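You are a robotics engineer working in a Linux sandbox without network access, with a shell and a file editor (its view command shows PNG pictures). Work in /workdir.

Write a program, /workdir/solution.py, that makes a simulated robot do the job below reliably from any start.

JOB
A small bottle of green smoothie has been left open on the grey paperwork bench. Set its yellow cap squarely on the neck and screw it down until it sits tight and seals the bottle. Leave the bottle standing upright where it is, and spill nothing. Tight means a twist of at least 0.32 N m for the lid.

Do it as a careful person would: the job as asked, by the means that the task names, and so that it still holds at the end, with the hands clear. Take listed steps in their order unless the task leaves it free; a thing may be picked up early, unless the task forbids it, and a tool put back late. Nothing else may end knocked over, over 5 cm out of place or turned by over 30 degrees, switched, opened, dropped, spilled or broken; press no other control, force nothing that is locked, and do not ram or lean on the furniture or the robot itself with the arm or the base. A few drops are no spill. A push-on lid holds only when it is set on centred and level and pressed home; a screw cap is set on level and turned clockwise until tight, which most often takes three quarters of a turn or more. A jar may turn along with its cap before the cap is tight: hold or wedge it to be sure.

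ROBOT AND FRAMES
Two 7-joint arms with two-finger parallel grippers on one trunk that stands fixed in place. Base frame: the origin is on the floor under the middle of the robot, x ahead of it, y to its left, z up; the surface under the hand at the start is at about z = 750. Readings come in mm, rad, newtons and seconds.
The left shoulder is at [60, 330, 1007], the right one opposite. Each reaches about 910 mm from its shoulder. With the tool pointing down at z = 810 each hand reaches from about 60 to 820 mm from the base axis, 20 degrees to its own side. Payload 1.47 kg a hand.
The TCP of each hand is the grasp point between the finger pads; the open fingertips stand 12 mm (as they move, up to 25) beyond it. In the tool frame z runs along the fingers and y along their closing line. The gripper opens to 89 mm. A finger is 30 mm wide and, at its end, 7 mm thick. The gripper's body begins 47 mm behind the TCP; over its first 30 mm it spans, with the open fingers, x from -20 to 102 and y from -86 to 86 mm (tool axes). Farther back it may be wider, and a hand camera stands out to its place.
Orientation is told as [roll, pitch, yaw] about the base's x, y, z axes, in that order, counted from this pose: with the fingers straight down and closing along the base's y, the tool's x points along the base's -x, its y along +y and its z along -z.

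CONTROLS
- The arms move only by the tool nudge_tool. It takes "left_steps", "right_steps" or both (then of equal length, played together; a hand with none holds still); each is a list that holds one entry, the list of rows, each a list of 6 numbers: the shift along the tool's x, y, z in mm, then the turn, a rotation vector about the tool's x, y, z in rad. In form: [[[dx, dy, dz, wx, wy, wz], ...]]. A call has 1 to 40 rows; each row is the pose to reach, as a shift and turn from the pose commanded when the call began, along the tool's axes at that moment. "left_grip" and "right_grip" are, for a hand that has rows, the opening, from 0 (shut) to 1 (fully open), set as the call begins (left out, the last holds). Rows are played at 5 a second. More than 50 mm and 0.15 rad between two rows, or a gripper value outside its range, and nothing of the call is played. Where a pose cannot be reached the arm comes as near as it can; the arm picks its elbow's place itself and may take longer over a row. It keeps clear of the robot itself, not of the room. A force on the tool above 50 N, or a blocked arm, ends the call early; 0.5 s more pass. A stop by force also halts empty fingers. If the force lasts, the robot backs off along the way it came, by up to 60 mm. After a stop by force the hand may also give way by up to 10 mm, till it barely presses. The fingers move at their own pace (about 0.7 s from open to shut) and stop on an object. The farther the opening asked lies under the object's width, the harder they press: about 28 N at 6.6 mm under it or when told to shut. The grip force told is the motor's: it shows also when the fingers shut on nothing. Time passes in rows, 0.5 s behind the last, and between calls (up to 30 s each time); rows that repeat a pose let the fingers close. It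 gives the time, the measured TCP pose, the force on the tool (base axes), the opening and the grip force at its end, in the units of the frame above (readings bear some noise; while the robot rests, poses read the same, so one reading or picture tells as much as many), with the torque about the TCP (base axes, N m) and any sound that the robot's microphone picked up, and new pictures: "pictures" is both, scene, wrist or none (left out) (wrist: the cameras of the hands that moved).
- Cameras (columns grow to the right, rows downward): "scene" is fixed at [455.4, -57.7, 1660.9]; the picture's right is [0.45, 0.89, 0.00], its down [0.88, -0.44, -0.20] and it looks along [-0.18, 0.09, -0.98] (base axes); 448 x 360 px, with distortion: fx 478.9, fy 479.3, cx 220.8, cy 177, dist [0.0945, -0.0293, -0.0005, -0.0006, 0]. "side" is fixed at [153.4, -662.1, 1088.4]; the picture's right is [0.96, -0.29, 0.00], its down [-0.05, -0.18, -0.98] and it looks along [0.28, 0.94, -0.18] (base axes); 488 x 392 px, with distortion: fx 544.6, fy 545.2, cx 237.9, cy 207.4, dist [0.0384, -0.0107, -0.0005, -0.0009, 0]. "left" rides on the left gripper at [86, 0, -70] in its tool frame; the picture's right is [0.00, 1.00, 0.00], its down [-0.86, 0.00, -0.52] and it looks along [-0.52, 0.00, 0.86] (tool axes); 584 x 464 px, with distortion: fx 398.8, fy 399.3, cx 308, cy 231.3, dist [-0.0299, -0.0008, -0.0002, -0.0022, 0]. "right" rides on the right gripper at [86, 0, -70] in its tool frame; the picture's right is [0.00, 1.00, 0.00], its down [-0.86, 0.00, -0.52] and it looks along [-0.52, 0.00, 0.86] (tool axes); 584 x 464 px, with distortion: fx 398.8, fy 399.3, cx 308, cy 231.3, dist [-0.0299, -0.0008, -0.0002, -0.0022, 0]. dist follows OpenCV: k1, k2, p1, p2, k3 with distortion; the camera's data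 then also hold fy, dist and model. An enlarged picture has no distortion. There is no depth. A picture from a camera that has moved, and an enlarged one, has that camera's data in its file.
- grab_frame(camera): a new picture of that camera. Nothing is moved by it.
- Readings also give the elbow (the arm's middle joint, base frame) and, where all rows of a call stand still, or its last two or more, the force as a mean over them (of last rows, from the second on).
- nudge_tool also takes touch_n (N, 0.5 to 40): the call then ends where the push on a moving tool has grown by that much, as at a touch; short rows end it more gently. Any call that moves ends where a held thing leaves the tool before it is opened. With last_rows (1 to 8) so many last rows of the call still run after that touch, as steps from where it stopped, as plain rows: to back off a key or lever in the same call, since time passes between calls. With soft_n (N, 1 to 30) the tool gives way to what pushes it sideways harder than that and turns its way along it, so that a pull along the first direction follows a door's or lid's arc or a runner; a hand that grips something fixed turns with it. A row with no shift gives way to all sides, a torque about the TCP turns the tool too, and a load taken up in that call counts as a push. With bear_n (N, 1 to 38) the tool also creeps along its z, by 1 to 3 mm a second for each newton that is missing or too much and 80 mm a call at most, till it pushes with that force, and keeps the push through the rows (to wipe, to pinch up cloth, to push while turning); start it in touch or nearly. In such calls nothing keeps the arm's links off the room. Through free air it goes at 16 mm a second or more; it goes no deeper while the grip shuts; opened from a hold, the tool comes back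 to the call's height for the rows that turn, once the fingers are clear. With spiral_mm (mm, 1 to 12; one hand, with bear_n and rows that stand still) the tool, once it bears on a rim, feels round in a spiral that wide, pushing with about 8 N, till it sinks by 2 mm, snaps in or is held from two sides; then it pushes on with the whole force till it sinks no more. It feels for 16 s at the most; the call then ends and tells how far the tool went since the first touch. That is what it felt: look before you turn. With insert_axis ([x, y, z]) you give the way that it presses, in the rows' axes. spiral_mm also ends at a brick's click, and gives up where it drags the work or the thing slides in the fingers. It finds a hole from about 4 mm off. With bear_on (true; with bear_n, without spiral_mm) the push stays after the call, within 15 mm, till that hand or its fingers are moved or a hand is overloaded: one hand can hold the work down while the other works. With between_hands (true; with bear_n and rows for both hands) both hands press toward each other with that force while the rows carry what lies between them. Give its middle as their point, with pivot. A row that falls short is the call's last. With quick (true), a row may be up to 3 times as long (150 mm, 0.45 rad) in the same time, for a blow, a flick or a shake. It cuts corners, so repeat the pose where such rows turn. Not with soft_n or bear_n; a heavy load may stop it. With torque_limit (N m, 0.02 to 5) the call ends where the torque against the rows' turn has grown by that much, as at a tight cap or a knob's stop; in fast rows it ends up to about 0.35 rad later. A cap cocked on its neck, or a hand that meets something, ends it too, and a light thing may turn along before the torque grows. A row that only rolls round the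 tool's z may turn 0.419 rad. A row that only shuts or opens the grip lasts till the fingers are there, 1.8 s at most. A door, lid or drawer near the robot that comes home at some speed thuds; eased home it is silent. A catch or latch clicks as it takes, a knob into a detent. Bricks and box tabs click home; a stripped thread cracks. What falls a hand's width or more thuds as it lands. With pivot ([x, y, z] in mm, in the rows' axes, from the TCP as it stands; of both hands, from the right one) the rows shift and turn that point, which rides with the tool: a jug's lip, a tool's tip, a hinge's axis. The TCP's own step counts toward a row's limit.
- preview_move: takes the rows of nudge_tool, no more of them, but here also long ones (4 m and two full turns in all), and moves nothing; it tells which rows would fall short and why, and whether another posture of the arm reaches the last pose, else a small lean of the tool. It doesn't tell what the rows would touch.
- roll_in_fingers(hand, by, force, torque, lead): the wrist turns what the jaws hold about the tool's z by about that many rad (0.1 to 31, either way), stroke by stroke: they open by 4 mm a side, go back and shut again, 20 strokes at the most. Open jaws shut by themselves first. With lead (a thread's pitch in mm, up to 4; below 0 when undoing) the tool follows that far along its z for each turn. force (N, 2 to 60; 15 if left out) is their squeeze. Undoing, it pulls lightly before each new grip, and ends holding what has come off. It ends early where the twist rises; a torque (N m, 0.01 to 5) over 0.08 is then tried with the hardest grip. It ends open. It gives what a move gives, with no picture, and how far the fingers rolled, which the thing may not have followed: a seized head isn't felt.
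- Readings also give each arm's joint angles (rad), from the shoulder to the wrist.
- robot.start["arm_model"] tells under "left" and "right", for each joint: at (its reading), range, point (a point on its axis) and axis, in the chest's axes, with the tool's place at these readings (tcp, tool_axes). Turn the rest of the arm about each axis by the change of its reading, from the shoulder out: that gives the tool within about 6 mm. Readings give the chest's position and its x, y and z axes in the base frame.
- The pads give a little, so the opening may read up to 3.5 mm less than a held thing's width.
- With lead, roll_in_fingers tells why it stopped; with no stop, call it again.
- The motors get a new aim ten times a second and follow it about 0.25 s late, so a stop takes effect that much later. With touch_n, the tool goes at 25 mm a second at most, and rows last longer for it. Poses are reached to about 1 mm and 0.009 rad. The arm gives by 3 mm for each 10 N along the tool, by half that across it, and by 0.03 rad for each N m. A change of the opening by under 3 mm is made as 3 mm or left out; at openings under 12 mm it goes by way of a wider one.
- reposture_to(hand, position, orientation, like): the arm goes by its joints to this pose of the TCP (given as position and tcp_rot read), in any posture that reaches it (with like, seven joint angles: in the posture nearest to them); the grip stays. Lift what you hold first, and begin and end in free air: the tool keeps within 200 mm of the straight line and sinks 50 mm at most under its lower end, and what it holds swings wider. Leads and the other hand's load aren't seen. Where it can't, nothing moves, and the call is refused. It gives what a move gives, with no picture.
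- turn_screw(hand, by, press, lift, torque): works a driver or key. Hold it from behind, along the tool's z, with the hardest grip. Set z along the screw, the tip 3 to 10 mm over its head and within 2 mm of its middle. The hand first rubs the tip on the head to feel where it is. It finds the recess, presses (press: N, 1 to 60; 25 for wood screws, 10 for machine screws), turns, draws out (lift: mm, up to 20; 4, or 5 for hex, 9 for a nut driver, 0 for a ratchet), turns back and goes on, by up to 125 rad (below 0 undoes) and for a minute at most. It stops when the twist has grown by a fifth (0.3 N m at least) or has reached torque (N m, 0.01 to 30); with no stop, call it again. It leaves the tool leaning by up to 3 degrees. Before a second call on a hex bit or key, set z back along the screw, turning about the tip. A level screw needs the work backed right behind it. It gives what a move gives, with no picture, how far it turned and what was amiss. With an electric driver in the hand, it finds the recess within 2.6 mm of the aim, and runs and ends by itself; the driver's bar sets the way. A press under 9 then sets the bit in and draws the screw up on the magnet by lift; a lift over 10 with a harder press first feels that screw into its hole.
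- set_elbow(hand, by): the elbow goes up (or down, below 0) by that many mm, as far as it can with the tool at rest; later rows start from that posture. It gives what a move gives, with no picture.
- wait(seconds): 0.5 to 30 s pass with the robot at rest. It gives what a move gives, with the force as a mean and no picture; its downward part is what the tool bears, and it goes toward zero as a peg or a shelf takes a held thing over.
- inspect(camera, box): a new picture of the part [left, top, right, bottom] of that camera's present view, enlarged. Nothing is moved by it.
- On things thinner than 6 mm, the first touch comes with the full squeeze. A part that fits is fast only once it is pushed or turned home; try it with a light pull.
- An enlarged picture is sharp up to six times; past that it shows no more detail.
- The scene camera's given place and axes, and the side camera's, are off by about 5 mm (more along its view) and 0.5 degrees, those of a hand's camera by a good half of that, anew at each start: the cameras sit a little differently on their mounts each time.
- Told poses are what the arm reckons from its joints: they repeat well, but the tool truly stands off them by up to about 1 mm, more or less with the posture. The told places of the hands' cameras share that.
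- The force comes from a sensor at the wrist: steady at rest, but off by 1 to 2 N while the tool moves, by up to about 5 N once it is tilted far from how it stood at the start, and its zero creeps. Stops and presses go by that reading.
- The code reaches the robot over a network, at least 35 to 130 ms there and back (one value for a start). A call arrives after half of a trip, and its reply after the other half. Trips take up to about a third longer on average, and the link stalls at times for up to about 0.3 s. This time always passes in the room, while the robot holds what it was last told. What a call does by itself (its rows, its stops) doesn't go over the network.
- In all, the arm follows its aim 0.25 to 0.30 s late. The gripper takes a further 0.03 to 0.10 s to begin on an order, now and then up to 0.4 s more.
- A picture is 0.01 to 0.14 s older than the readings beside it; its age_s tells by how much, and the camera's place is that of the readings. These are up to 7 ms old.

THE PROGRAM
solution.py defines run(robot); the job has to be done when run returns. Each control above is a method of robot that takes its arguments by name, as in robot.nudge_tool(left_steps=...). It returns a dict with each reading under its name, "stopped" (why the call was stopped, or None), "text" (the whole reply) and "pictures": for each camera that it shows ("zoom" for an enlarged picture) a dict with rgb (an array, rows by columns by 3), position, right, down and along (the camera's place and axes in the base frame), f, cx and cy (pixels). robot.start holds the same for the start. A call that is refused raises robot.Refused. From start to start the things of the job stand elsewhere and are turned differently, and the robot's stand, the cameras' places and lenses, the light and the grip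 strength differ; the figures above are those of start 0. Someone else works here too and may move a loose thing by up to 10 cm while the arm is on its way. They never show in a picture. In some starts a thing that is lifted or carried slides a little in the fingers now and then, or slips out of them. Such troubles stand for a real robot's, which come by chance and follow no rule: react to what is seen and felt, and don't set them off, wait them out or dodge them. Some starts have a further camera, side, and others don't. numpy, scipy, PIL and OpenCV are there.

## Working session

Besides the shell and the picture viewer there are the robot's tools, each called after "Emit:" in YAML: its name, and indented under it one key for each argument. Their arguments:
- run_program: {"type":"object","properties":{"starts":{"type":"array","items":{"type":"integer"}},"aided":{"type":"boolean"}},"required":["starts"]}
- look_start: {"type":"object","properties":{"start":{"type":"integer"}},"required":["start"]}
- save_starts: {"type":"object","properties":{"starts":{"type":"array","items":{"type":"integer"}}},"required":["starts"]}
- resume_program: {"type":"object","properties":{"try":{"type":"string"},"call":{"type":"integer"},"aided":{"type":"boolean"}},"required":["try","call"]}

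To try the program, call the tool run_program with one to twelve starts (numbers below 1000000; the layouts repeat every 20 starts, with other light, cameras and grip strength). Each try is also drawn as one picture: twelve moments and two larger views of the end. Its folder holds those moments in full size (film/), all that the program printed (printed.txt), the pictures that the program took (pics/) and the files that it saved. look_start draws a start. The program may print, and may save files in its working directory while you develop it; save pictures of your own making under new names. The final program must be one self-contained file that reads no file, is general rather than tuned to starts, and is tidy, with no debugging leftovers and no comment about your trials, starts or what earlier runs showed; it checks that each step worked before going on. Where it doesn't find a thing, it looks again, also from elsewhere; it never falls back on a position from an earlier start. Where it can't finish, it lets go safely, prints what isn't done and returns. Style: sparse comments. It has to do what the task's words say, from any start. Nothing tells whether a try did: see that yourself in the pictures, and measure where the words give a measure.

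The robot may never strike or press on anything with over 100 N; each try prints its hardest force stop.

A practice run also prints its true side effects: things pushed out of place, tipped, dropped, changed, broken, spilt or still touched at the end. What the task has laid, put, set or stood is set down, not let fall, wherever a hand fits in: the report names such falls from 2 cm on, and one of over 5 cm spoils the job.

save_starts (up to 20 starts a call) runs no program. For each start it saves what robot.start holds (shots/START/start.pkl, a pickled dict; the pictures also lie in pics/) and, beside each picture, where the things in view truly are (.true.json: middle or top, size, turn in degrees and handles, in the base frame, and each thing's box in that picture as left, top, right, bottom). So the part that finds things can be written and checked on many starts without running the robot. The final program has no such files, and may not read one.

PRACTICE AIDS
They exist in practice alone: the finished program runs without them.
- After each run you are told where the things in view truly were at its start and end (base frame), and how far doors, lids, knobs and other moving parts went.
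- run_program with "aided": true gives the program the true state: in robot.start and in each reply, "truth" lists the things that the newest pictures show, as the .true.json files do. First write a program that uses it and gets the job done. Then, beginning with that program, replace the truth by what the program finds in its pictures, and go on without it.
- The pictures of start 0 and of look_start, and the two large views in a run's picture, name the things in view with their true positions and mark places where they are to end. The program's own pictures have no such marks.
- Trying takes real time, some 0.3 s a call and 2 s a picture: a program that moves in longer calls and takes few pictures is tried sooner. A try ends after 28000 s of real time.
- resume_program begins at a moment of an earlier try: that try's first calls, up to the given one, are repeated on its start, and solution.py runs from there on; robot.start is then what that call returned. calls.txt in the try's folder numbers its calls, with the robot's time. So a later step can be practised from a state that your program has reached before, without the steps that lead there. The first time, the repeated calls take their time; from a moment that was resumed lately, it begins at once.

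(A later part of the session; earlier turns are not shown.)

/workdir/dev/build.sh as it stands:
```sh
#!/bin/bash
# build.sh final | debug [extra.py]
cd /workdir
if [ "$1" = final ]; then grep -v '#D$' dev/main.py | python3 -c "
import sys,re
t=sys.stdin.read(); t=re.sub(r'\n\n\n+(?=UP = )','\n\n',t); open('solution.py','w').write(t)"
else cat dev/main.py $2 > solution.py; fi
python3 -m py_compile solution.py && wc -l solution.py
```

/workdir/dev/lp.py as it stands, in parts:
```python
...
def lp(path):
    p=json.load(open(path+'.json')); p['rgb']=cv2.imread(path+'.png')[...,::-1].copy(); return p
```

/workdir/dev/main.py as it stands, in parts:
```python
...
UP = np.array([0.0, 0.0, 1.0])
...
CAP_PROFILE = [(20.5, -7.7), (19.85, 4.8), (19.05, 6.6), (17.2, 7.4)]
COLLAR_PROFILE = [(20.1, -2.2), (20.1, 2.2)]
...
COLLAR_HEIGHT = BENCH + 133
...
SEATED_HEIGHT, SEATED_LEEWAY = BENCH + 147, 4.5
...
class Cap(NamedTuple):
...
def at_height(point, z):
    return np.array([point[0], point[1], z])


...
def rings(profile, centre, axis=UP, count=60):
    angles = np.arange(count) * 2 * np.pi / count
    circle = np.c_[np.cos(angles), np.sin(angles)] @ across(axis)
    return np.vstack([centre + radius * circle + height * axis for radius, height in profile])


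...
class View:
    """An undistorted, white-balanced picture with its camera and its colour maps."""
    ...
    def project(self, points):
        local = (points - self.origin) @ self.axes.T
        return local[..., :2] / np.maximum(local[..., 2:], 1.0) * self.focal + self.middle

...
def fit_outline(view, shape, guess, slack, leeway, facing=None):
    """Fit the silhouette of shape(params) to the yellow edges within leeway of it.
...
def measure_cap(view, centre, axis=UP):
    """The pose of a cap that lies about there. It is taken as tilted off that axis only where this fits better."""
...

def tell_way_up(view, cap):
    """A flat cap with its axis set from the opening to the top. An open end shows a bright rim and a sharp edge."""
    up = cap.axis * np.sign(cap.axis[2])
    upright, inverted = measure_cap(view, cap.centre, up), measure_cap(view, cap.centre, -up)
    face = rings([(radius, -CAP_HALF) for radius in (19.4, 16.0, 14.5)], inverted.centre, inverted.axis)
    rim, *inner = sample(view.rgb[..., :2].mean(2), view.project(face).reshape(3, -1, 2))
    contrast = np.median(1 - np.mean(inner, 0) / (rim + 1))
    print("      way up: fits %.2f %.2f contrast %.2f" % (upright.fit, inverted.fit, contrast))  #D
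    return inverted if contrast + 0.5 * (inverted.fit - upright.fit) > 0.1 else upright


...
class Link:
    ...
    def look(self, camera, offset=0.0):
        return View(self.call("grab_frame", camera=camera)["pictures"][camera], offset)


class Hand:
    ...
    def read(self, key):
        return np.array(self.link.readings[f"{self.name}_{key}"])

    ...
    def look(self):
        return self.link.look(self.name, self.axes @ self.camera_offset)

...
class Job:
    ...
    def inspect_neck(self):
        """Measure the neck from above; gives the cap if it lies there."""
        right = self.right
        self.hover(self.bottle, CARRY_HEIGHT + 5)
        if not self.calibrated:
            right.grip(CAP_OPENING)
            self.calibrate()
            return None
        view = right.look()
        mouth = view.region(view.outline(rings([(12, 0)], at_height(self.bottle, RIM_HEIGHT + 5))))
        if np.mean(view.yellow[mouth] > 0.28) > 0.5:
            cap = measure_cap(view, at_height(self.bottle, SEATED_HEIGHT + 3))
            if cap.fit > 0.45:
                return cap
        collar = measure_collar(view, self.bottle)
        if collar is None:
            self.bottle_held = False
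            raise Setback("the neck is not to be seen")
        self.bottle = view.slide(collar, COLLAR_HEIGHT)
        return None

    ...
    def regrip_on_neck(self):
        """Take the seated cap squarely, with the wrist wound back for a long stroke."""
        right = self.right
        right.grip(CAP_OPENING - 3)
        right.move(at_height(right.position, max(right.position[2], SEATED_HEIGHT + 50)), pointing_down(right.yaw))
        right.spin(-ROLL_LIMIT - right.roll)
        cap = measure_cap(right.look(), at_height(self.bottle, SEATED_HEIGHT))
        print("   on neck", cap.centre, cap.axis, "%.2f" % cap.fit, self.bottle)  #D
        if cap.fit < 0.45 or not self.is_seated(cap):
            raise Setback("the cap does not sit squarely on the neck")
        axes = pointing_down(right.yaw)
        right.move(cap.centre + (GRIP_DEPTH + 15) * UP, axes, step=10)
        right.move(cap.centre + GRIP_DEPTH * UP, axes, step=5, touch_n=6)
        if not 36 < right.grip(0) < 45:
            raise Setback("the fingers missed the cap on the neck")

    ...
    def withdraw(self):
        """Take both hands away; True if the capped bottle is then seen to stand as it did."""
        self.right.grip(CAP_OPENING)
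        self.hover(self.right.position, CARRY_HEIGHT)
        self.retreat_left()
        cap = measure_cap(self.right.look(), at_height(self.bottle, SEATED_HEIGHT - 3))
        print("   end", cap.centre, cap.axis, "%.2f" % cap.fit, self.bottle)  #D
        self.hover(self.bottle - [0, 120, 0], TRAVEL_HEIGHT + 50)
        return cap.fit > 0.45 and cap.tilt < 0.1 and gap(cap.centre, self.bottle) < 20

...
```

Emit:
run_program:
  starts: [22,23,24,25,26,27]

```text
start 22: the program ran to its end; ended at 86 s after 74 calls; force stops 0; side effects: none; picture: runs/013_start22/film.png
truly, at the start (base frame, mm): smoothie bottle middle [418.0, 9.0, 824.0], turned -4.0 degrees; lid middle [440.0, -110.0, 757.0], turned -180.0 degrees; set of order forms middle [625.0, -160.0, 752.0], turned -88.0 degrees; training certificate middle [625.0, 180.0, 750.0], its own corners [[524.0, 259.0, 751.0], [517.0, 111.0, 750.0], [726.0, 101.0, 750.0], [733.0, 249.0, 750.0]], 100% lying open
truly, at the end (base frame, mm): smoothie bottle middle [419.0, 8.0, 824.0], turned -3.0 degrees; lid middle [419.0, 8.0, 894.0], turned -84.0 degrees; training certificate middle [625.0, 180.0, 750.0], its own corners [[524.0, 259.0, 751.0], [517.0, 111.0, 750.0], [726.0, 101.0, 750.0], [733.0, 249.0, 750.0]], 100% lying open; set of contract pages middle [625.0, 10.0, 752.0], turned -92.0 degrees; set of order forms middle [625.0, -160.0, 752.0], turned -88.0 degrees; training certificate middle [625.0, 345.0, 750.0], its own corners [[518.0, 417.0, 750.0], [522.0, 269.0, 750.0], [732.0, 273.0, 750.0], [728.0, 421.0, 751.0]], 100% lying open; printing calculator zero key middle [755.0, -15.0, 785.0], slid to -0.0 (shut 0.0, open 2.0); printing calculator total key middle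 [755.0, -40.0, 785.0], slid to -0.0 (shut 0.0, open 2.0); set of invoices middle [625.0, -330.0, 756.0], turned -90.0 degrees; printing calculator one key middle [780.0, -15.0, 785.0], slid to -0.0 (shut 0.0, open 2.0); set of invoices middle [625.0, -330.0, 752.0], turned -92.0 degrees; label printer print key middle [833.0, 97.0, 838.0], slid to -0.0 (shut 0.0, open 2.0)
truly, parts that move: label printer print key slides from 0 (shut) to 2 (open) mm: -0 at the start, -0 to -0 on the way, -0 at the end; printing calculator zero key slides from 0 (shut) to 2 (open) mm: -0 at the start, -0 to -0 on the way, -0 at the end; printing calculator total key slides from 0 (shut) to 2 (open) mm: -0 at the start, -0 to -0 on the way, -0 at the end; printing calculator one key slides from 0 (shut) to 2 (open) mm: -0 at the start, -0 to -0 on the way, -0 at the end; printing calculator two key slides from 0 (shut) to 2 (open) mm: -0 at the start, -0 to -0 on the way, -0 at the end; printing calculator four key slides from 0 (shut) to 2 (open) mm: -0 at the start, -0 to -0 on the way, -0 at the end; printing calculator three key slides from 0 (shut) to 2 (open) mm: -0 at the start, -0 to -0 on the way, -0 at the end; printing calculator five key slides from 0 (shut) to 2 (open) mm: -0 at the start, -0 to -0 on the way, -0 at the end

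start 23: the program ran to its end; ended at 89 s after 75 calls; force stops 0; side effects: none; picture: runs/013_start23/film.png
truly, at the start (base frame, mm): smoothie bottle middle [435.0, 79.0, 824.0], turned -53.0 degrees; lid middle [440.0, -60.0, 757.0], turned -180.0 degrees; training certificate middle [625.0, 230.0, 750.0], its own corners [[524.0, 309.0, 751.0], [517.0, 161.0, 750.0], [726.0, 151.0, 750.0], [733.0, 299.0, 750.0]], 100% lying open; set of order forms middle [625.0, -110.0, 752.0], turned -88.0 degrees; set of contract pages middle [625.0, 60.0, 752.0], turned -92.0 degrees
truly, at the end (base frame, mm): smoothie bottle middle [436.0, 80.0, 824.0], turned -58.0 degrees; lid middle [436.0, 80.0, 894.0], turned -89.0 degrees; training certificate middle [625.0, 230.0, 750.0], its own corners [[524.0, 309.0, 751.0], [517.0, 161.0, 750.0], [726.0, 151.0, 750.0], [733.0, 299.0, 750.0]], 100% lying open; set of contract pages middle [625.0, 60.0, 752.0], turned -92.0 degrees; set of order forms middle [625.0, -110.0, 752.0], turned -88.0 degrees; training certificate middle [625.0, 395.0, 750.0], its own corners [[518.0, 467.0, 750.0], [522.0, 319.0, 750.0], [732.0, 323.0, 750.0], [728.0, 471.0, 751.0]], 100% lying open; printing calculator zero key middle [755.0, 35.0, 785.0], slid to -0.0 (shut 0.0, open 2.0); printing calculator total key middle [755.0, 10.0, 785.0], slid to -0.0 (shut 0.0, open 2.0); set of invoices middle [625.0, -280.0, 756.0], turned -90.0 degrees; set of invoices middle [625.0, -280.0, 752.0], turned -92.0 degrees
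truly, parts that move: label printer print key slides from 0 (shut) to 2 (open) mm: -0 at the start, -0 to -0 on the way, -0 at the end; printing calculator zero key slides from 0 (shut) to 2 (open) mm: -0 at the start, -0 to -0 on the way, -0 at the end; printing calculator total key slides from 0 (shut) to 2 (open) mm: -0 at the start, -0 to -0 on the way, -0 at the end; printing calculator one key slides from 0 (shut) to 2 (open) mm: -0 at the start, -0 to -0 on the way, -0 at the end; printing calculator two key slides from 0 (shut) to 2 (open) mm: -0 at the start, -0 to -0 on the way, -0 at the end; printing calculator four key slides from 0 (shut) to 2 (open) mm: -0 at the start, -0 to -0 on the way, -0 at the end; printing calculator three key slides from 0 (shut) to 2 (open) mm: -0 at the start, -0 to -0 on the way, -0 at the end; printing calculator five key slides from 0 (shut) to 2 (open) mm: -0 at the start, -0 to -0 on the way, -0 at the end

start 24: the program ran to its end; ended at 87 s after 74 calls; force stops 0; side effects: none; picture: runs/013_start24/film.png
truly, at the start (base frame, mm): smoothie bottle middle [449.0, 66.0, 824.0], turned -79.0 degrees; lid middle [440.0, -110.0, 757.0], turned 180.0 degrees; training certificate middle [625.0, 180.0, 750.0], its own corners [[524.0, 259.0, 751.0], [517.0, 111.0, 750.0], [726.0, 101.0, 750.0], [734.0, 248.0, 750.0]], 100% lying open; set of order forms middle [625.0, -160.0, 752.0], turned -88.0 degrees; training certificate middle [625.0, 345.0, 750.0], its own corners [[519.0, 416.0, 750.0], [522.0, 268.0, 750.0], [732.0, 273.0, 750.0], [728.0, 421.0, 751.0]], 100% lying open; set of invoices middle [625.0, -330.0, 756.0], turned -90.0 degrees; set of invoices middle [625.0, -330.0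, 752.0], turned -92.0 degrees; set of contract pages middle [625.0, 10.0, 752.0], turned -92.0 degrees
truly, at the end (base frame, mm): smoothie bottle middle [448.0, 65.0, 824.0], turned -80.0 degrees; lid middle [448.0, 65.0, 894.0], turned -84.0 degrees; training certificate middle [625.0, 180.0, 750.0], its own corners [[524.0, 259.0, 751.0], [517.0, 111.0, 750.0], [726.0, 101.0, 750.0], [734.0, 248.0, 750.0]], 100% lying open; set of contract pages middle [625.0, 10.0, 752.0], turned -92.0 degrees; training certificate middle [625.0, 345.0, 750.0], its own corners [[519.0, 416.0, 750.0], [522.0, 268.0, 750.0], [732.0, 273.0, 750.0], [728.0, 421.0, 751.0]], 100% lying open; set of order forms middle [625.0, -160.0, 752.0], turned -88.0 degrees; pencil middle [622.0, 490.0, 753.0], turned -179.0 degrees; set of invoices middle [625.0, -330.0, 756.0], turned -90.0 degrees; set of invoices middle [625.0, -330.0, 752.0], turned -92.0 degrees; pencil middle [622.0, 520.0, 753.0], turned 178.0 degrees
truly, parts that move: label printer print key slides from 0 (shut) to 2 (open) mm: -0 at the start, -0 to -0 on the way, -0 at the end; printing calculator zero key slides from 0 (shut) to 2 (open) mm: -0 at the start, -0 to -0 on the way, -0 at the end; printing calculator total key slides from 0 (shut) to 2 (open) mm: -0 at the start, -0 to -0 on the way, -0 at the end; printing calculator one key slides from 0 (shut) to 2 (open) mm: -0 at the start, -0 to -0 on the way, -0 at the end; printing calculator two key slides from 0 (shut) to 2 (open) mm: -0 at the start, -0 to -0 on the way, -0 at the end; printing calculator four key slides from 0 (shut) to 2 (open) mm: -0 at the start, -0 to -0 on the way, -0 at the end; printing calculator three key slides from 0 (shut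) to 2 (open) mm: -0 at the start, -0 to -0 on the way, -0 at the end; printing calculator five key slides from 0 (shut) to 2 (open) mm: -0 at the start, -0 to -0 on the way, -0 at the end

start 25: the program ran to its end; ended at 105 s after 84 calls; force stops 0; side effects: none; picture: runs/013_start25/film.png
truly, at the start (base frame, mm): smoothie bottle middle [493.0, -16.0, 824.0], turned 124.0 degrees; lid middle [490.0, -110.0, 757.0], turned 180.0 degrees
truly, at the end (base frame, mm): smoothie bottle middle [494.0, -17.0, 824.0], turned 125.0 degrees; lid middle [494.0, -17.0, 894.0], turned -84.0 degrees; training certificate middle [675.0, 180.0, 750.0], its own corners [[574.0, 259.0, 751.0], [567.0, 111.0, 750.0], [776.0, 101.0, 750.0], [784.0, 248.0, 750.0]], 100% lying open; set of contract pages middle [675.0, 10.0, 752.0], turned -92.0 degrees; set of order forms middle [675.0, -160.0, 752.0], turned -88.0 degrees; printing calculator zero key middle [805.0, -15.0, 785.0], slid to -0.0 (shut 0.0, open 2.0); training certificate middle [675.0, 345.0, 750.0], its own corners [[569.0, 416.0, 750.0], [572.0, 268.0, 750.0], [782.0, 273.0, 750.0], [778.0, 421.0, 751.0]], 100% lying open; printing calculator total key middle [805.0, -40.0, 785.0], slid to -0.0 (shut 0.0, open 2.0); set of invoices middle [675.0, -330.0, 756.0], turned -90.0 degrees; set of invoices middle [675.0, -330.0, 752.0], turned -92.0 degrees
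truly, parts that move: printing calculator zero key slides from 0 (shut) to 2 (open) mm: -0 at the start, -0 to -0 on the way, -0 at the end; label printer print key slides from 0 (shut) to 2 (open) mm: -0 at the start, -0 to -0 on the way, -0 at the end; printing calculator total key slides from 0 (shut) to 2 (open) mm: -0 at the start, -0 to -0 on the way, -0 at the end; printing calculator one key slides from 0 (shut) to 2 (open) mm: -0 at the start, -0 to -0 on the way, -0 at the end; printing calculator two key slides from 0 (shut) to 2 (open) mm: -0 at the start, -0 to -0 on the way, -0 at the end; printing calculator four key slides from 0 (shut) to 2 (open) mm: -0 at the start, -0 to -0 on the way, -0 at the end; printing calculator three key slides from 0 (shut) to 2 (open) mm: -0 at the start, -0 to -0 on the way, -0 at the end; printing calculator five key slides from 0 (shut) to 2 (open) mm: -0 at the start, -0 to -0 on the way, -0 at the end

start 26: the program ran to its end; ended at 93 s after 76 calls; force stops 0; side effects: none; picture: runs/013_start26/film.png
truly, at the start (base frame, mm): smoothie bottle middle [392.0, -26.0, 824.0], turned -45.0 degrees; lid middle [440.0, -110.0, 757.0], turned 180.0 degrees; set of invoices middle [625.0, -330.0, 756.0], turned -90.0 degrees; set of invoices middle [625.0, -330.0, 752.0], turned -92.0 degrees; set of order forms middle [625.0, -160.0, 752.0], turned -88.0 degrees; printing calculator power switch middle [759.0, -137.0, 787.0], turned to -12.0 degrees (shut -12.0, open 12.0); set of contract pages middle [625.0, 10.0, 752.0], turned -92.0 degrees; training certificate middle [625.0, 180.0, 750.0], its own corners [[524.0, 259.0, 751.0], [517.0, 111.0, 750.0], [726.0, 101.0, 750.0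], [734.0, 248.0, 750.0]], 100% lying open
truly, at the end (base frame, mm): smoothie bottle middle [392.0, -27.0, 824.0], turned -45.0 degrees; lid middle [392.0, -27.0, 894.0], turned -85.0 degrees; set of contract pages middle [625.0, 10.0, 752.0], turned -92.0 degrees; training certificate middle [625.0, 180.0, 750.0], its own corners [[524.0, 259.0, 751.0], [517.0, 111.0, 750.0], [726.0, 101.0, 750.0], [734.0, 248.0, 750.0]], 100% lying open; set of order forms middle [625.0, -160.0, 752.0], turned -88.0 degrees; printing calculator zero key middle [755.0, -15.0, 785.0], slid to -0.0 (shut 0.0, open 2.0); printing calculator total key middle [755.0, -40.0, 785.0], slid to -0.0 (shut 0.0, open 2.0); training certificate middle [625.0, 345.0, 750.0], its own corners [[519.0, 416.0, 750.0], [522.0, 268.0, 750.0], [732.0, 273.0, 750.0], [728.0, 421.0, 751.0]], 100% lying open; set of invoices middle [625.0, -330.0, 756.0], turned -90.0 degrees; set of invoices middle [625.0, -330.0, 752.0], turned -92.0 degrees; printing calculator one key middle [780.0, -15.0, 785.0], slid to -0.0 (shut 0.0, open 2.0); printing calculator two key middle [780.0, -40.0, 785.0], slid to -0.0 (shut 0.0, open 2.0); printing calculator three key middle [780.0, -65.0, 785.0], slid to -0.0 (shut 0.0, open 2.0); label printer print key middle [833.0, 97.0, 838.0], slid to -0.0 (shut 0.0, open 2.0); printing calculator four key middle [805.0, -15.0, 785.0], slid to -0.0 (shut 0.0, open 2.0); printing calculator plus key middle [780.0, -90.0, 785.0], slid to -0.0 (shut 0.0, open 2.0)
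truly, parts that move: printing calculator power switch turns from -12 (shut) to 12 (open) degrees: -12 at the start, -12 to -12 on the way, -12 at the end; printing calculator zero key slides from 0 (shut) to 2 (open) mm: -0 at the start, -0 to -0 on the way, -0 at the end; printing calculator total key slides from 0 (shut) to 2 (open) mm: -0 at the start, -0 to -0 on the way, -0 at the end; label printer print key slides from 0 (shut) to 2 (open) mm: -0 at the start, -0 to -0 on the way, -0 at the end; printing calculator one key slides from 0 (shut) to 2 (open) mm: -0 at the start, -0 to -0 on the way, -0 at the end; printing calculator two key slides from 0 (shut) to 2 (open) mm: -0 at the start, -0 to -0 on the way, -0 at the end; printing calculator four key slides from 0 (shut) to 2 (open) mm: -0 at the start, -0 to -0 on the way, -0 at the end; printing calculator three key slides from 0 (shut) to 2 (open) mm: -0 at the start, -0 to -0 on the way, -0 at the end

start 27: the program ran to its end; ended at 94 s after 77 calls; force stops 0; side effects: none; picture: runs/013_start27/film.png
truly, at the start (base frame, mm): smoothie bottle middle [377.0, 83.0, 824.0], turned -34.0 degrees; lid middle [440.0, -60.0, 757.0], turned 180.0 degrees; training certificate middle [625.0, 230.0, 750.0], its own corners [[524.0, 309.0, 751.0], [517.0, 161.0, 750.0], [726.0, 151.0, 750.0], [734.0, 298.0, 750.0]], 100% lying open; set of order forms middle [625.0, -110.0, 752.0], turned -88.0 degrees; set of contract pages middle [625.0, 60.0, 752.0], turned -92.0 degrees; set of invoices middle [625.0, -280.0, 756.0], turned -90.0 degrees; set of invoices middle [625.0, -280.0, 752.0], turned -92.0 degrees; training certificate middle [625.0, 395.0, 750.0], its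 own corners [[519.0, 466.0, 750.0], [522.0, 318.0, 750.0], [732.0, 323.0, 750.0], [728.0, 471.0, 751.0]], 100% lying open
truly, at the end (base frame, mm): smoothie bottle middle [375.0, 83.0, 824.0], turned -34.0 degrees; lid middle [375.0, 83.0, 894.0], turned -98.0 degrees; training certificate middle [625.0, 230.0, 750.0], its own corners [[524.0, 309.0, 751.0], [517.0, 161.0, 750.0], [726.0, 151.0, 750.0], [734.0, 298.0, 750.0]], 100% lying open; set of contract pages middle [625.0, 60.0, 752.0], turned -92.0 degrees; training certificate middle [625.0, 395.0, 750.0], its own corners [[519.0, 466.0, 750.0], [522.0, 318.0, 750.0], [732.0, 323.0, 750.0], [728.0, 471.0, 751.0]], 100% lying open; set of order forms middle [625.0, -110.0, 752.0], turned -88.0 degrees; printing calculator total key middle [755.0, 10.0, 785.0], slid to -0.0 (shut 0.0, open 2.0); set of invoices middle [625.0, -280.0, 756.0], turned -90.0 degrees
truly, parts that move: printing calculator zero key slides from 0 (shut) to 2 (open) mm: -0 at the start, -0 to -0 on the way, -0 at the end; label printer print key slides from 0 (shut) to 2 (open) mm: -0 at the start, -0 to -0 on the way, -0 at the end; printing calculator total key slides from 0 (shut) to 2 (open) mm: -0 at the start, -0 to -0 on the way, -0 at the end; printing calculator one key slides from 0 (shut) to 2 (open) mm: -0 at the start, -0 to -0 on the way, -0 at the end; printing calculator two key slides from 0 (shut) to 2 (open) mm: -0 at the start, -0 to -0 on the way, -0 at the end; printing calculator four key slides from 0 (shut) to 2 (open) mm: -0 at the start, -0 to -0 on the way, -0 at the end; printing calculator three key slides from 0 (shut) to 2 (open) mm: -0 at the start, -0 to -0 on the way, -0 at the end; printing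 calculator plus key slides from 0 (shut) to 2 (open) mm: -0 at the start, -0 to -0 on the way, -0 at the end
```

```bash
cd /workdir; for s in 22 23 24 25 26 27; do echo "== $s"; grep -aE 'touch|Setback|on neck|end |screwed|Not |plan|held 5|calibration' runs/013_start$s/log.txt | cut -c1-150; done; tail -12 runs/013_start25/log.txt
```

```text
== 22
   held 52.8 27.6 [-1.7 -1.3  0.8]
   calibration [420.22   8.7    2.54   0.35  -2.39] misfit [-0.21  0.03 -0.    0.08 -0.2  -0.    0.13  0.17  0.01]
   plan (np.float64(22.0), np.float64(0.0), 0.0, np.float64(51.09478627807641)) gap 120
   touch 897.1 [420.2   8.  917. ] [-0.6  0.1  0.9] [ 0.03 -0.03  0.  ]
   on neck [421.29   9.47 894.86] [-0.  0.  1.] 0.91 [420.01   8.41 883.  ]
   end [421.39   4.66 897.22] [ 0.1  -0.21  0.97] 0.86 [420.01   8.41 883.  ]
The cap is screwed tight at 0.56 N m.
Not confirmed: the last picture does not show the capped bottle upright in its place.
== 23
   held 53.2 21.2 [ 0.5  0.  -0.3]
   calibration [436.09  78.38  -0.03  -3.64  -4.51] misfit [-0.57  0.15  0.    0.15 -0.55 -0.01  0.42  0.4   0.01]
   plan (np.float64(22.0), np.float64(0.0), 0.0, np.float64(70.815568999811)) gap 139
   touch 897.3 [435.   79.2 916.6] [-0.1  0.2  0.8] [-0.01  0.06  0.  ]
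   on neck [436.75  79.27 895.98] [-0. -0.  1.] 0.92 [435.56  77.98 883.  ]
   end [437.33  77.11 897.65] [ 0. -0.  1.] 0.74 [435.56  77.98 883.  ]
The cap is screwed tight at 0.60 N m.
== 24
   held 53.2 27.1 [0.  0.6 0.4]
   calibration [448.51  65.29  -0.68  -4.25  -0.31] misfit [-0.28 -0.12 -0.    0.21 -0.16  0.    0.07  0.29 -0.  ]
   plan (np.float64(22.0), np.float64(0.0), 0.0, np.float64(113.53577731791304)) gap 176
   touch 897.1 [448.7  66.  917.1] [-0.1  0.6  0.2] [-0.05  0.02  0.  ]
   on neck [449.24  65.18 895.95] [0. 0. 1.] 0.90 [448.37  65.   883.  ]
   end [447.56  63.86 895.58] [-0. -0.  1.] 0.72 [448.37  65.   883.  ]
The cap is screwed tight at 0.59 N m.
== 25
   held 52.8 26.5 [ 0.7  0.1 -0.6]
   calibration [494.02 -17.11  -4.83   0.75   3.53] misfit [-0.42 -0.33 -0.01  0.46 -0.19  0.01 -0.04  0.53 -0.  ]
   plan (np.float64(22.0), np.float64(0.0), 0.0, np.float64(32.018872981955894)) gap 93
   touch 905.7 [493.6 -17.3 925.9] [-0.4  0.1  0.9] [-0.02 -0.04  0.01]
   touch 905.6 [492.4 -16.7 925.8] [-0.6  0.5  0.6] [-0.08 -0.05  0.  ]
   touch 905.7 [492.5 -17.7 925.9] [0.  0.4 0.8] [-0.05 -0.04  0.  ]
   touch 905.7 [494.1 -18.8 925.9] [-0.1  0.4  0.8] [-0.07  0.02  0.01]
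   touch 905.7 [495.1 -18.8 925.9] [-0.2  0.2  0.8] [-0.04  0.    0.  ]
   touch 897.2 [494.9 -16.6 917.4] [0.  0.3 0.3] [-0.02  0.01  0.01]
   on neck [495.47 -17.47 896.39] [ 0. -0.  1.] 0.91 [493.9  -17.34 883.  ]
   end [494.01 -18.23 896.33] [ 0. -0.  1.] 0.74 [493.9  -17.34 883.  ]
The cap is screwed tight at 0.60 N m.
== 26
   held 53.5 27.5 [-0.3  0.1 -0.3]
   calibration [392.21 -26.74   0.52  -0.84   0.17] misfit [-0.52  0.15 -0.    0.13 -0.52  0.    0.39  0.37  0.  ]
   plan (np.float64(19.12153958125706), np.float64(-0.1), 0.0, np.float64(19.221539581257062)) gap 96
   touch 897.4 [391.9 -26.3 917.1] [-0.4 -0.6  1. ] [0.04 0.03 0.  ]
   on neck [393.22 -25.99 895.78] [-0.  0.  1.] 0.92 [392.   -26.78 883.  ]
   end [393.43 -30.58 897.47] [ 0.12 -0.22  0.97] 0.83 [392.   -26.78 883.  ]
The cap is screwed tight at 0.58 N m.
Not confirmed: the last picture does not show the capped bottle upright in its place.
== 27
   held 52.4 27.4 [ 0.7  0.1 -0.1]
   calibration [374.84  82.98   2.67  -2.46  -0.25] misfit [-0.35  0.28  0.   -0.07 -0.44 -0.    0.42  0.16  0.  ]
   plan (np.float64(22.0), np.float64(0.0), 0.0, np.float64(85.05744670677791)) gap 156
   touch 897.3 [374.5  82.8 917.3] [ 0.3  0.3 -2.7] [-0.04 -0.04  0.  ]
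   on neck [375.86  83.28 895.41] [-0.  0.  1.] 0.92 [374.52  82.88 883.  ]
   end [376.66  79.59 896.85] [ 0.1  -0.23  0.97] 0.87 [374.52  82.88 883.  ]
The cap is screwed tight at 0.61 N m.
Not confirmed: the last picture does not show the capped bottle upright in its place.
   touch 905.7 [494.1 -18.8 925.9] [-0.1  0.4  0.8] [-0.07  0.02  0.01]
   ! 48 nudge_tool stopped in row 4 (right hand): the force on the tool changed by as much as  []
   touch 905.7 [495.1 -18.8 925.9] [-0.2  0.2  0.8] [-0.04  0.    0.  ]
   ! 50 nudge_tool stopped in row 8 (right hand): the force on the tool changed by as much as  []
   touch 897.2 [494.9 -16.6 917.4] [0.  0.3 0.3] [-0.02  0.01  0.01]
      held [ 0.06 -0.   20.2 ] [ 0. -0. -1.] seen [ 0.3   0.   20.38] 0.81
   on neck [495.47 -17.47 896.39] [ 0. -0.  1.] 0.91 [493.9  -17.34 883.  ]
   twist 4.50 1.80 [494.8 -16.1 914.1] [-1.2  0.6  4.6] 0.410
   twist 4.58 1.86 [495.1 -16.  914.1] [-2.7  1.   6.1] 0.500
   twist 4.66 1.93 [494.9 -15.9 914. ] [-2.2 -0.1  6.4] 0.600
   end [494.01 -18.23 896.33] [ 0. -0.  1.] 0.74 [493.9  -17.34 883.  ]
The cap is screwed tight at 0.60 N m.
```

View /workdir/runs/013_start25/film.png

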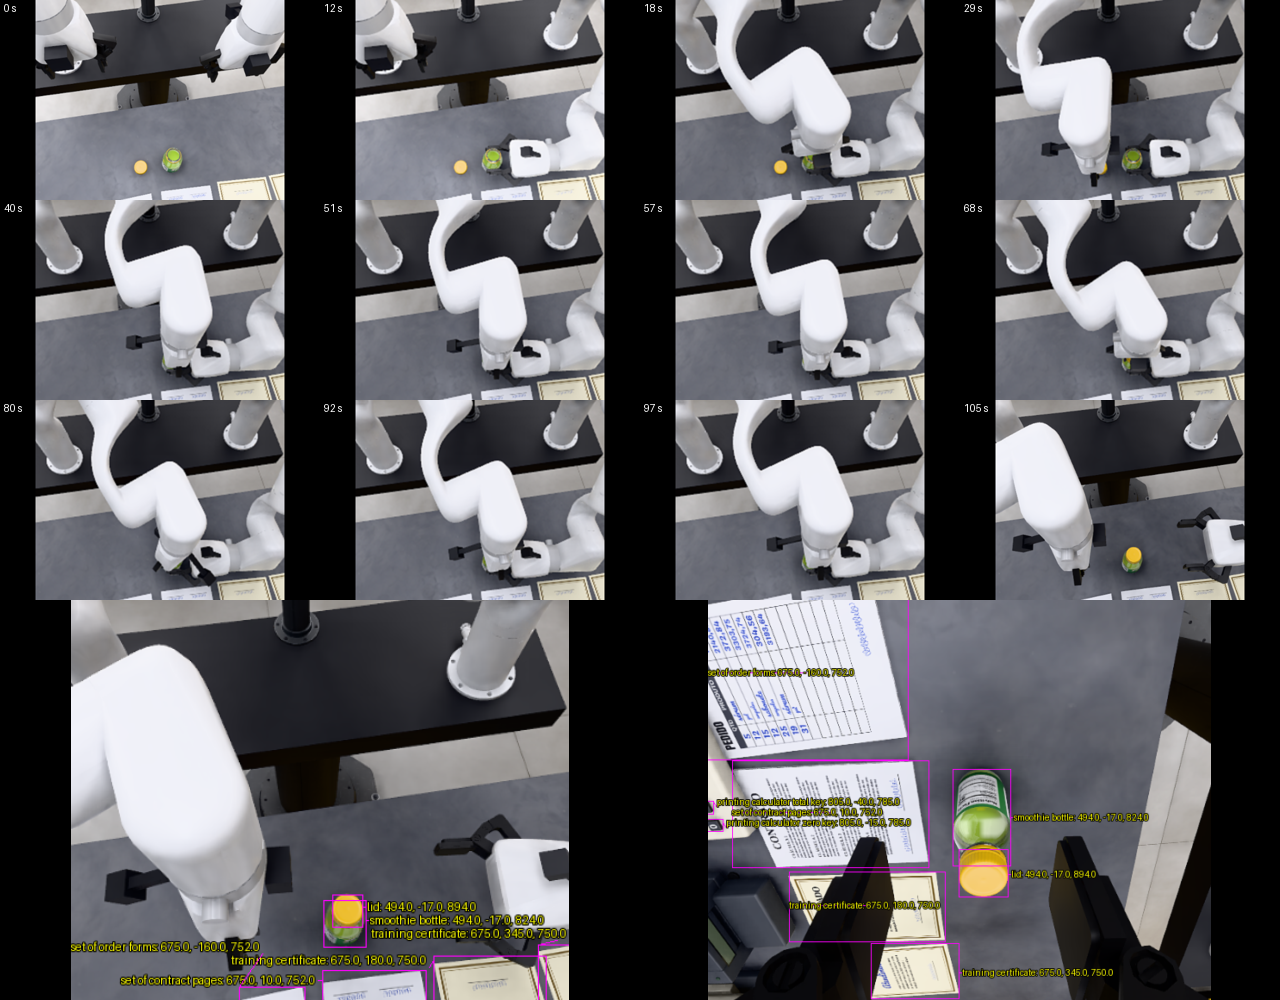

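```bash
cd /workdir; cat dev/lp.py; ls runs/013_start22/pics | tail -5; cat > dev/t5.py <<'EOF'
import sys,glob; sys.path.insert(0,'dev')
from lp import lp
import numpy as np, cv2, re
import main as m
tiles=[]
for s in (22,23,26):
    fs=sorted(glob.glob(f'runs/013_start{s}/pics/*right.png'))
    log=open(f'runs/013_start{s}/log.txt').read()
    for f in fs[-2:]:
        p=lp(f[:-4]); v=m.View(p)
        b=np.array([float(x) for x in re.search(r'calibration \[(.*?)\]',log).group(1).split()])
        c=v.project(np.array([b[0],b[1],890.])).astype(int)
        im=np.uint8(np.clip(v.rgb,0,255))[max(c[1]-110,0):c[1]+110,max(c[0]-110,0):c[0]+110]
        tiles.append(cv2.resize(im,(440,440),interpolation=cv2.INTER_CUBIC))
cv2.imwrite('/tmp/e.png',np.vstack([np.hstack(tiles[0::2]),np.hstack(tiles[1::2])])[...,::-1])
EOF
python3 dev/t5.py
```

```text
import json,cv2,numpy as np
def lp(path):
    p=json.load(open(path+'.json')); p['rgb']=cv2.imread(path+'.png')[...,::-1].copy(); return p
047_right.png
052_right.json
052_right.png
087_right.json
087_right.png
```

View /tmp/e.png

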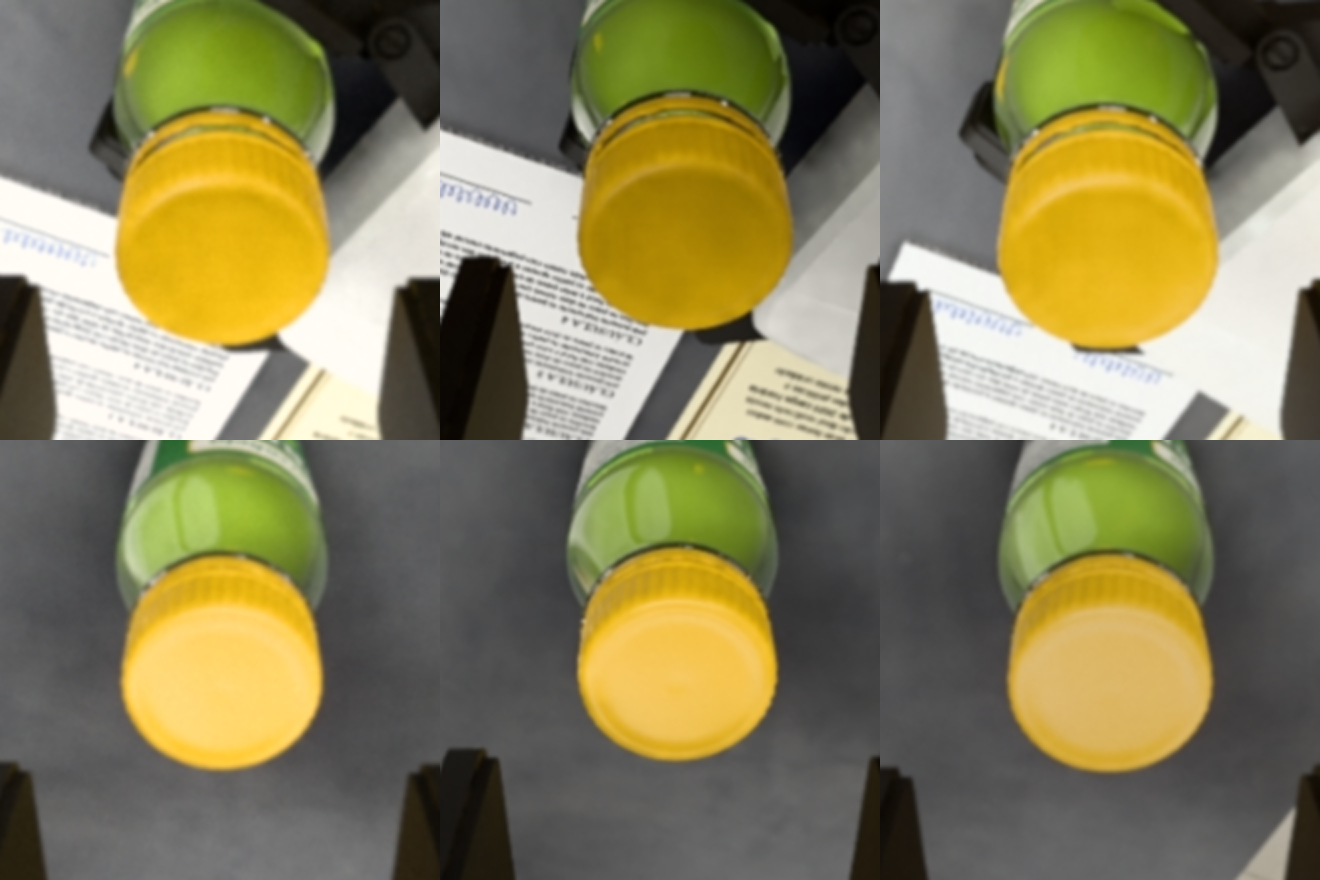

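```bash
cd /workdir; python3 - <<'EOF'
p='dev/main.py'
t=open(p).read()
def rep(a,b,n=1):
    global t
    assert t.count(a)==n,(a,t.count(a))
    t=t.replace(a,b)
rep('''def tell_way_up(view, cap):''','''def measure_cap_on_neck(view, collar):
    """The pose of a cap on the bottle. Once it is down, it shares one outline with the collar."""
    def both(centre):
        return np.vstack([rings(CAP_PROFILE, centre), rings(COLLAR_PROFILE, at_height(centre, COLLAR_HEIGHT))])

    guess = at_height(collar, SEATED_HEIGHT)
    centre, share = fit_outline(view, both, guess, np.full(3, 20.0), 3)
    alone = measure_cap(view, guess)
    print("      on neck: both", centre, "%.2f" % share, "alone", alone.centre, alone.axis, "%.2f" % alone.fit)  #D
    return Cap(centre, UP, share) if share > alone.fit - 0.1 else alone


def tell_way_up(view, cap):''')
rep('''cap = measure_cap(view, at_height(self.bottle, SEATED_HEIGHT + 3))''','''cap = measure_cap_on_neck(view, self.bottle)''')
rep('''cap = measure_cap(right.look(), at_height(self.bottle, SEATED_HEIGHT))''','''cap = measure_cap_on_neck(right.look(), self.bottle)''')
rep('''cap = measure_cap(self.right.look(), at_height(self.bottle, SEATED_HEIGHT - 3))''','''cap = measure_cap_on_neck(self.right.look(), self.bottle)''')
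open(p,'w').write(t)
EOF
cat > dev/t6.py <<'EOF'
import sys,glob; sys.path.insert(0,'dev')
from lp import lp
import numpy as np, cv2, re
import main as m
for s in (22,23,24,25,26,27):
    fs=sorted(glob.glob(f'runs/013_start{s}/pics/*right.png'))
    log=open(f'runs/013_start{s}/log.txt').read()
    b=np.array([float(x) for x in re.search(r'calibration \[(.*?)\]',log).group(1).split()])
    print(s,b[:2])
    for f in fs[-2:]:
        p=lp(f[:-4]); A=np.array([p['right'],p['down'],p['along']]).T@np.array([[0,1,0],[-.86,0,-.52],[-.52,0,.86]])
        v=m.View(p,A@b[2:])
        m.measure_cap_on_neck(v,np.array([b[0],b[1],883]))
EOF
python3 dev/t6.py
```

```text
22 [420.22   8.7 ]
      on neck: both [420.1    8.86 896.21] 0.94 alone [421.28   9.47 894.88] [-0. -0.  1.] 0.91
      on neck: both [419.99   7.82 894.43] 1.00 alone [421.39   4.67 897.23] [ 0.1  -0.21  0.97] 0.86
23 [436.09  78.38]
      on neck: both [436.02  78.83 896.87] 0.99 alone [436.76  79.27 896.01] [-0. -0.  1.] 0.92
      on neck: both [436.37  79.48 894.6 ] 1.00 alone [437.34  77.12 897.66] [ 0. -0.  1.] 0.74
24 [448.51  65.29]
      on neck: both [448.7   65.18 896.48] 1.00 alone [449.27  65.18 895.92] [0. 0. 1.] 0.90
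      on neck: both [447.54  64.72 894.62] 1.00 alone [447.56  63.85 895.59] [-0. -0.  1.] 0.72
25 [494.02 -17.11]
      on neck: both [494.96 -17.36 896.88] 1.00 alone [495.49 -17.49 896.37] [ 0. -0.  1.] 0.91
      on neck: both [494.09 -16.84 894.75] 1.00 alone [493.99 -18.31 896.43] [ 0. -0.  1.] 0.73
26 [392.21 -26.74]
      on neck: both [392.46 -26.44 896.6 ] 1.00 alone [393.22 -25.99 895.78] [-0.  0.  1.] 0.92
      on neck: both [391.67 -27.2  894.47] 1.00 alone [393.43 -30.58 897.47] [ 0.12 -0.22  0.97] 0.83
27 [374.84  82.98]
      on neck: both [375.2   82.82 895.97] 1.00 alone [375.86  83.28 895.41] [-0.  0.  1.] 0.92
      on neck: both [375.3   82.84 894.27] 1.00 alone [376.68  79.55 896.87] [ 0.1  -0.24  0.97] 0.87
```

```bash
cd /workdir; dev/build.sh debug; cat > dev/sm.sh <<'EOF'
#!/bin/bash
# short view of the logs of a run
for d in /workdir/runs/$1_start*; do
  echo "== $(basename $d) touches $(grep -ac '^   touch' $d/log.txt) | $(grep -aE 'screwed|^Not ' $d/log.txt | tr '\n' ' ')"
  grep -aE 'Setback|Traceback|Error' $d/log.txt | cut -c1-170
  grep -a '^   !' $d/log.txt | grep -av 'changed by as much' | cut -c1-150
done
EOF
chmod +x dev/sm.sh
```

```text
914 solution.py
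```

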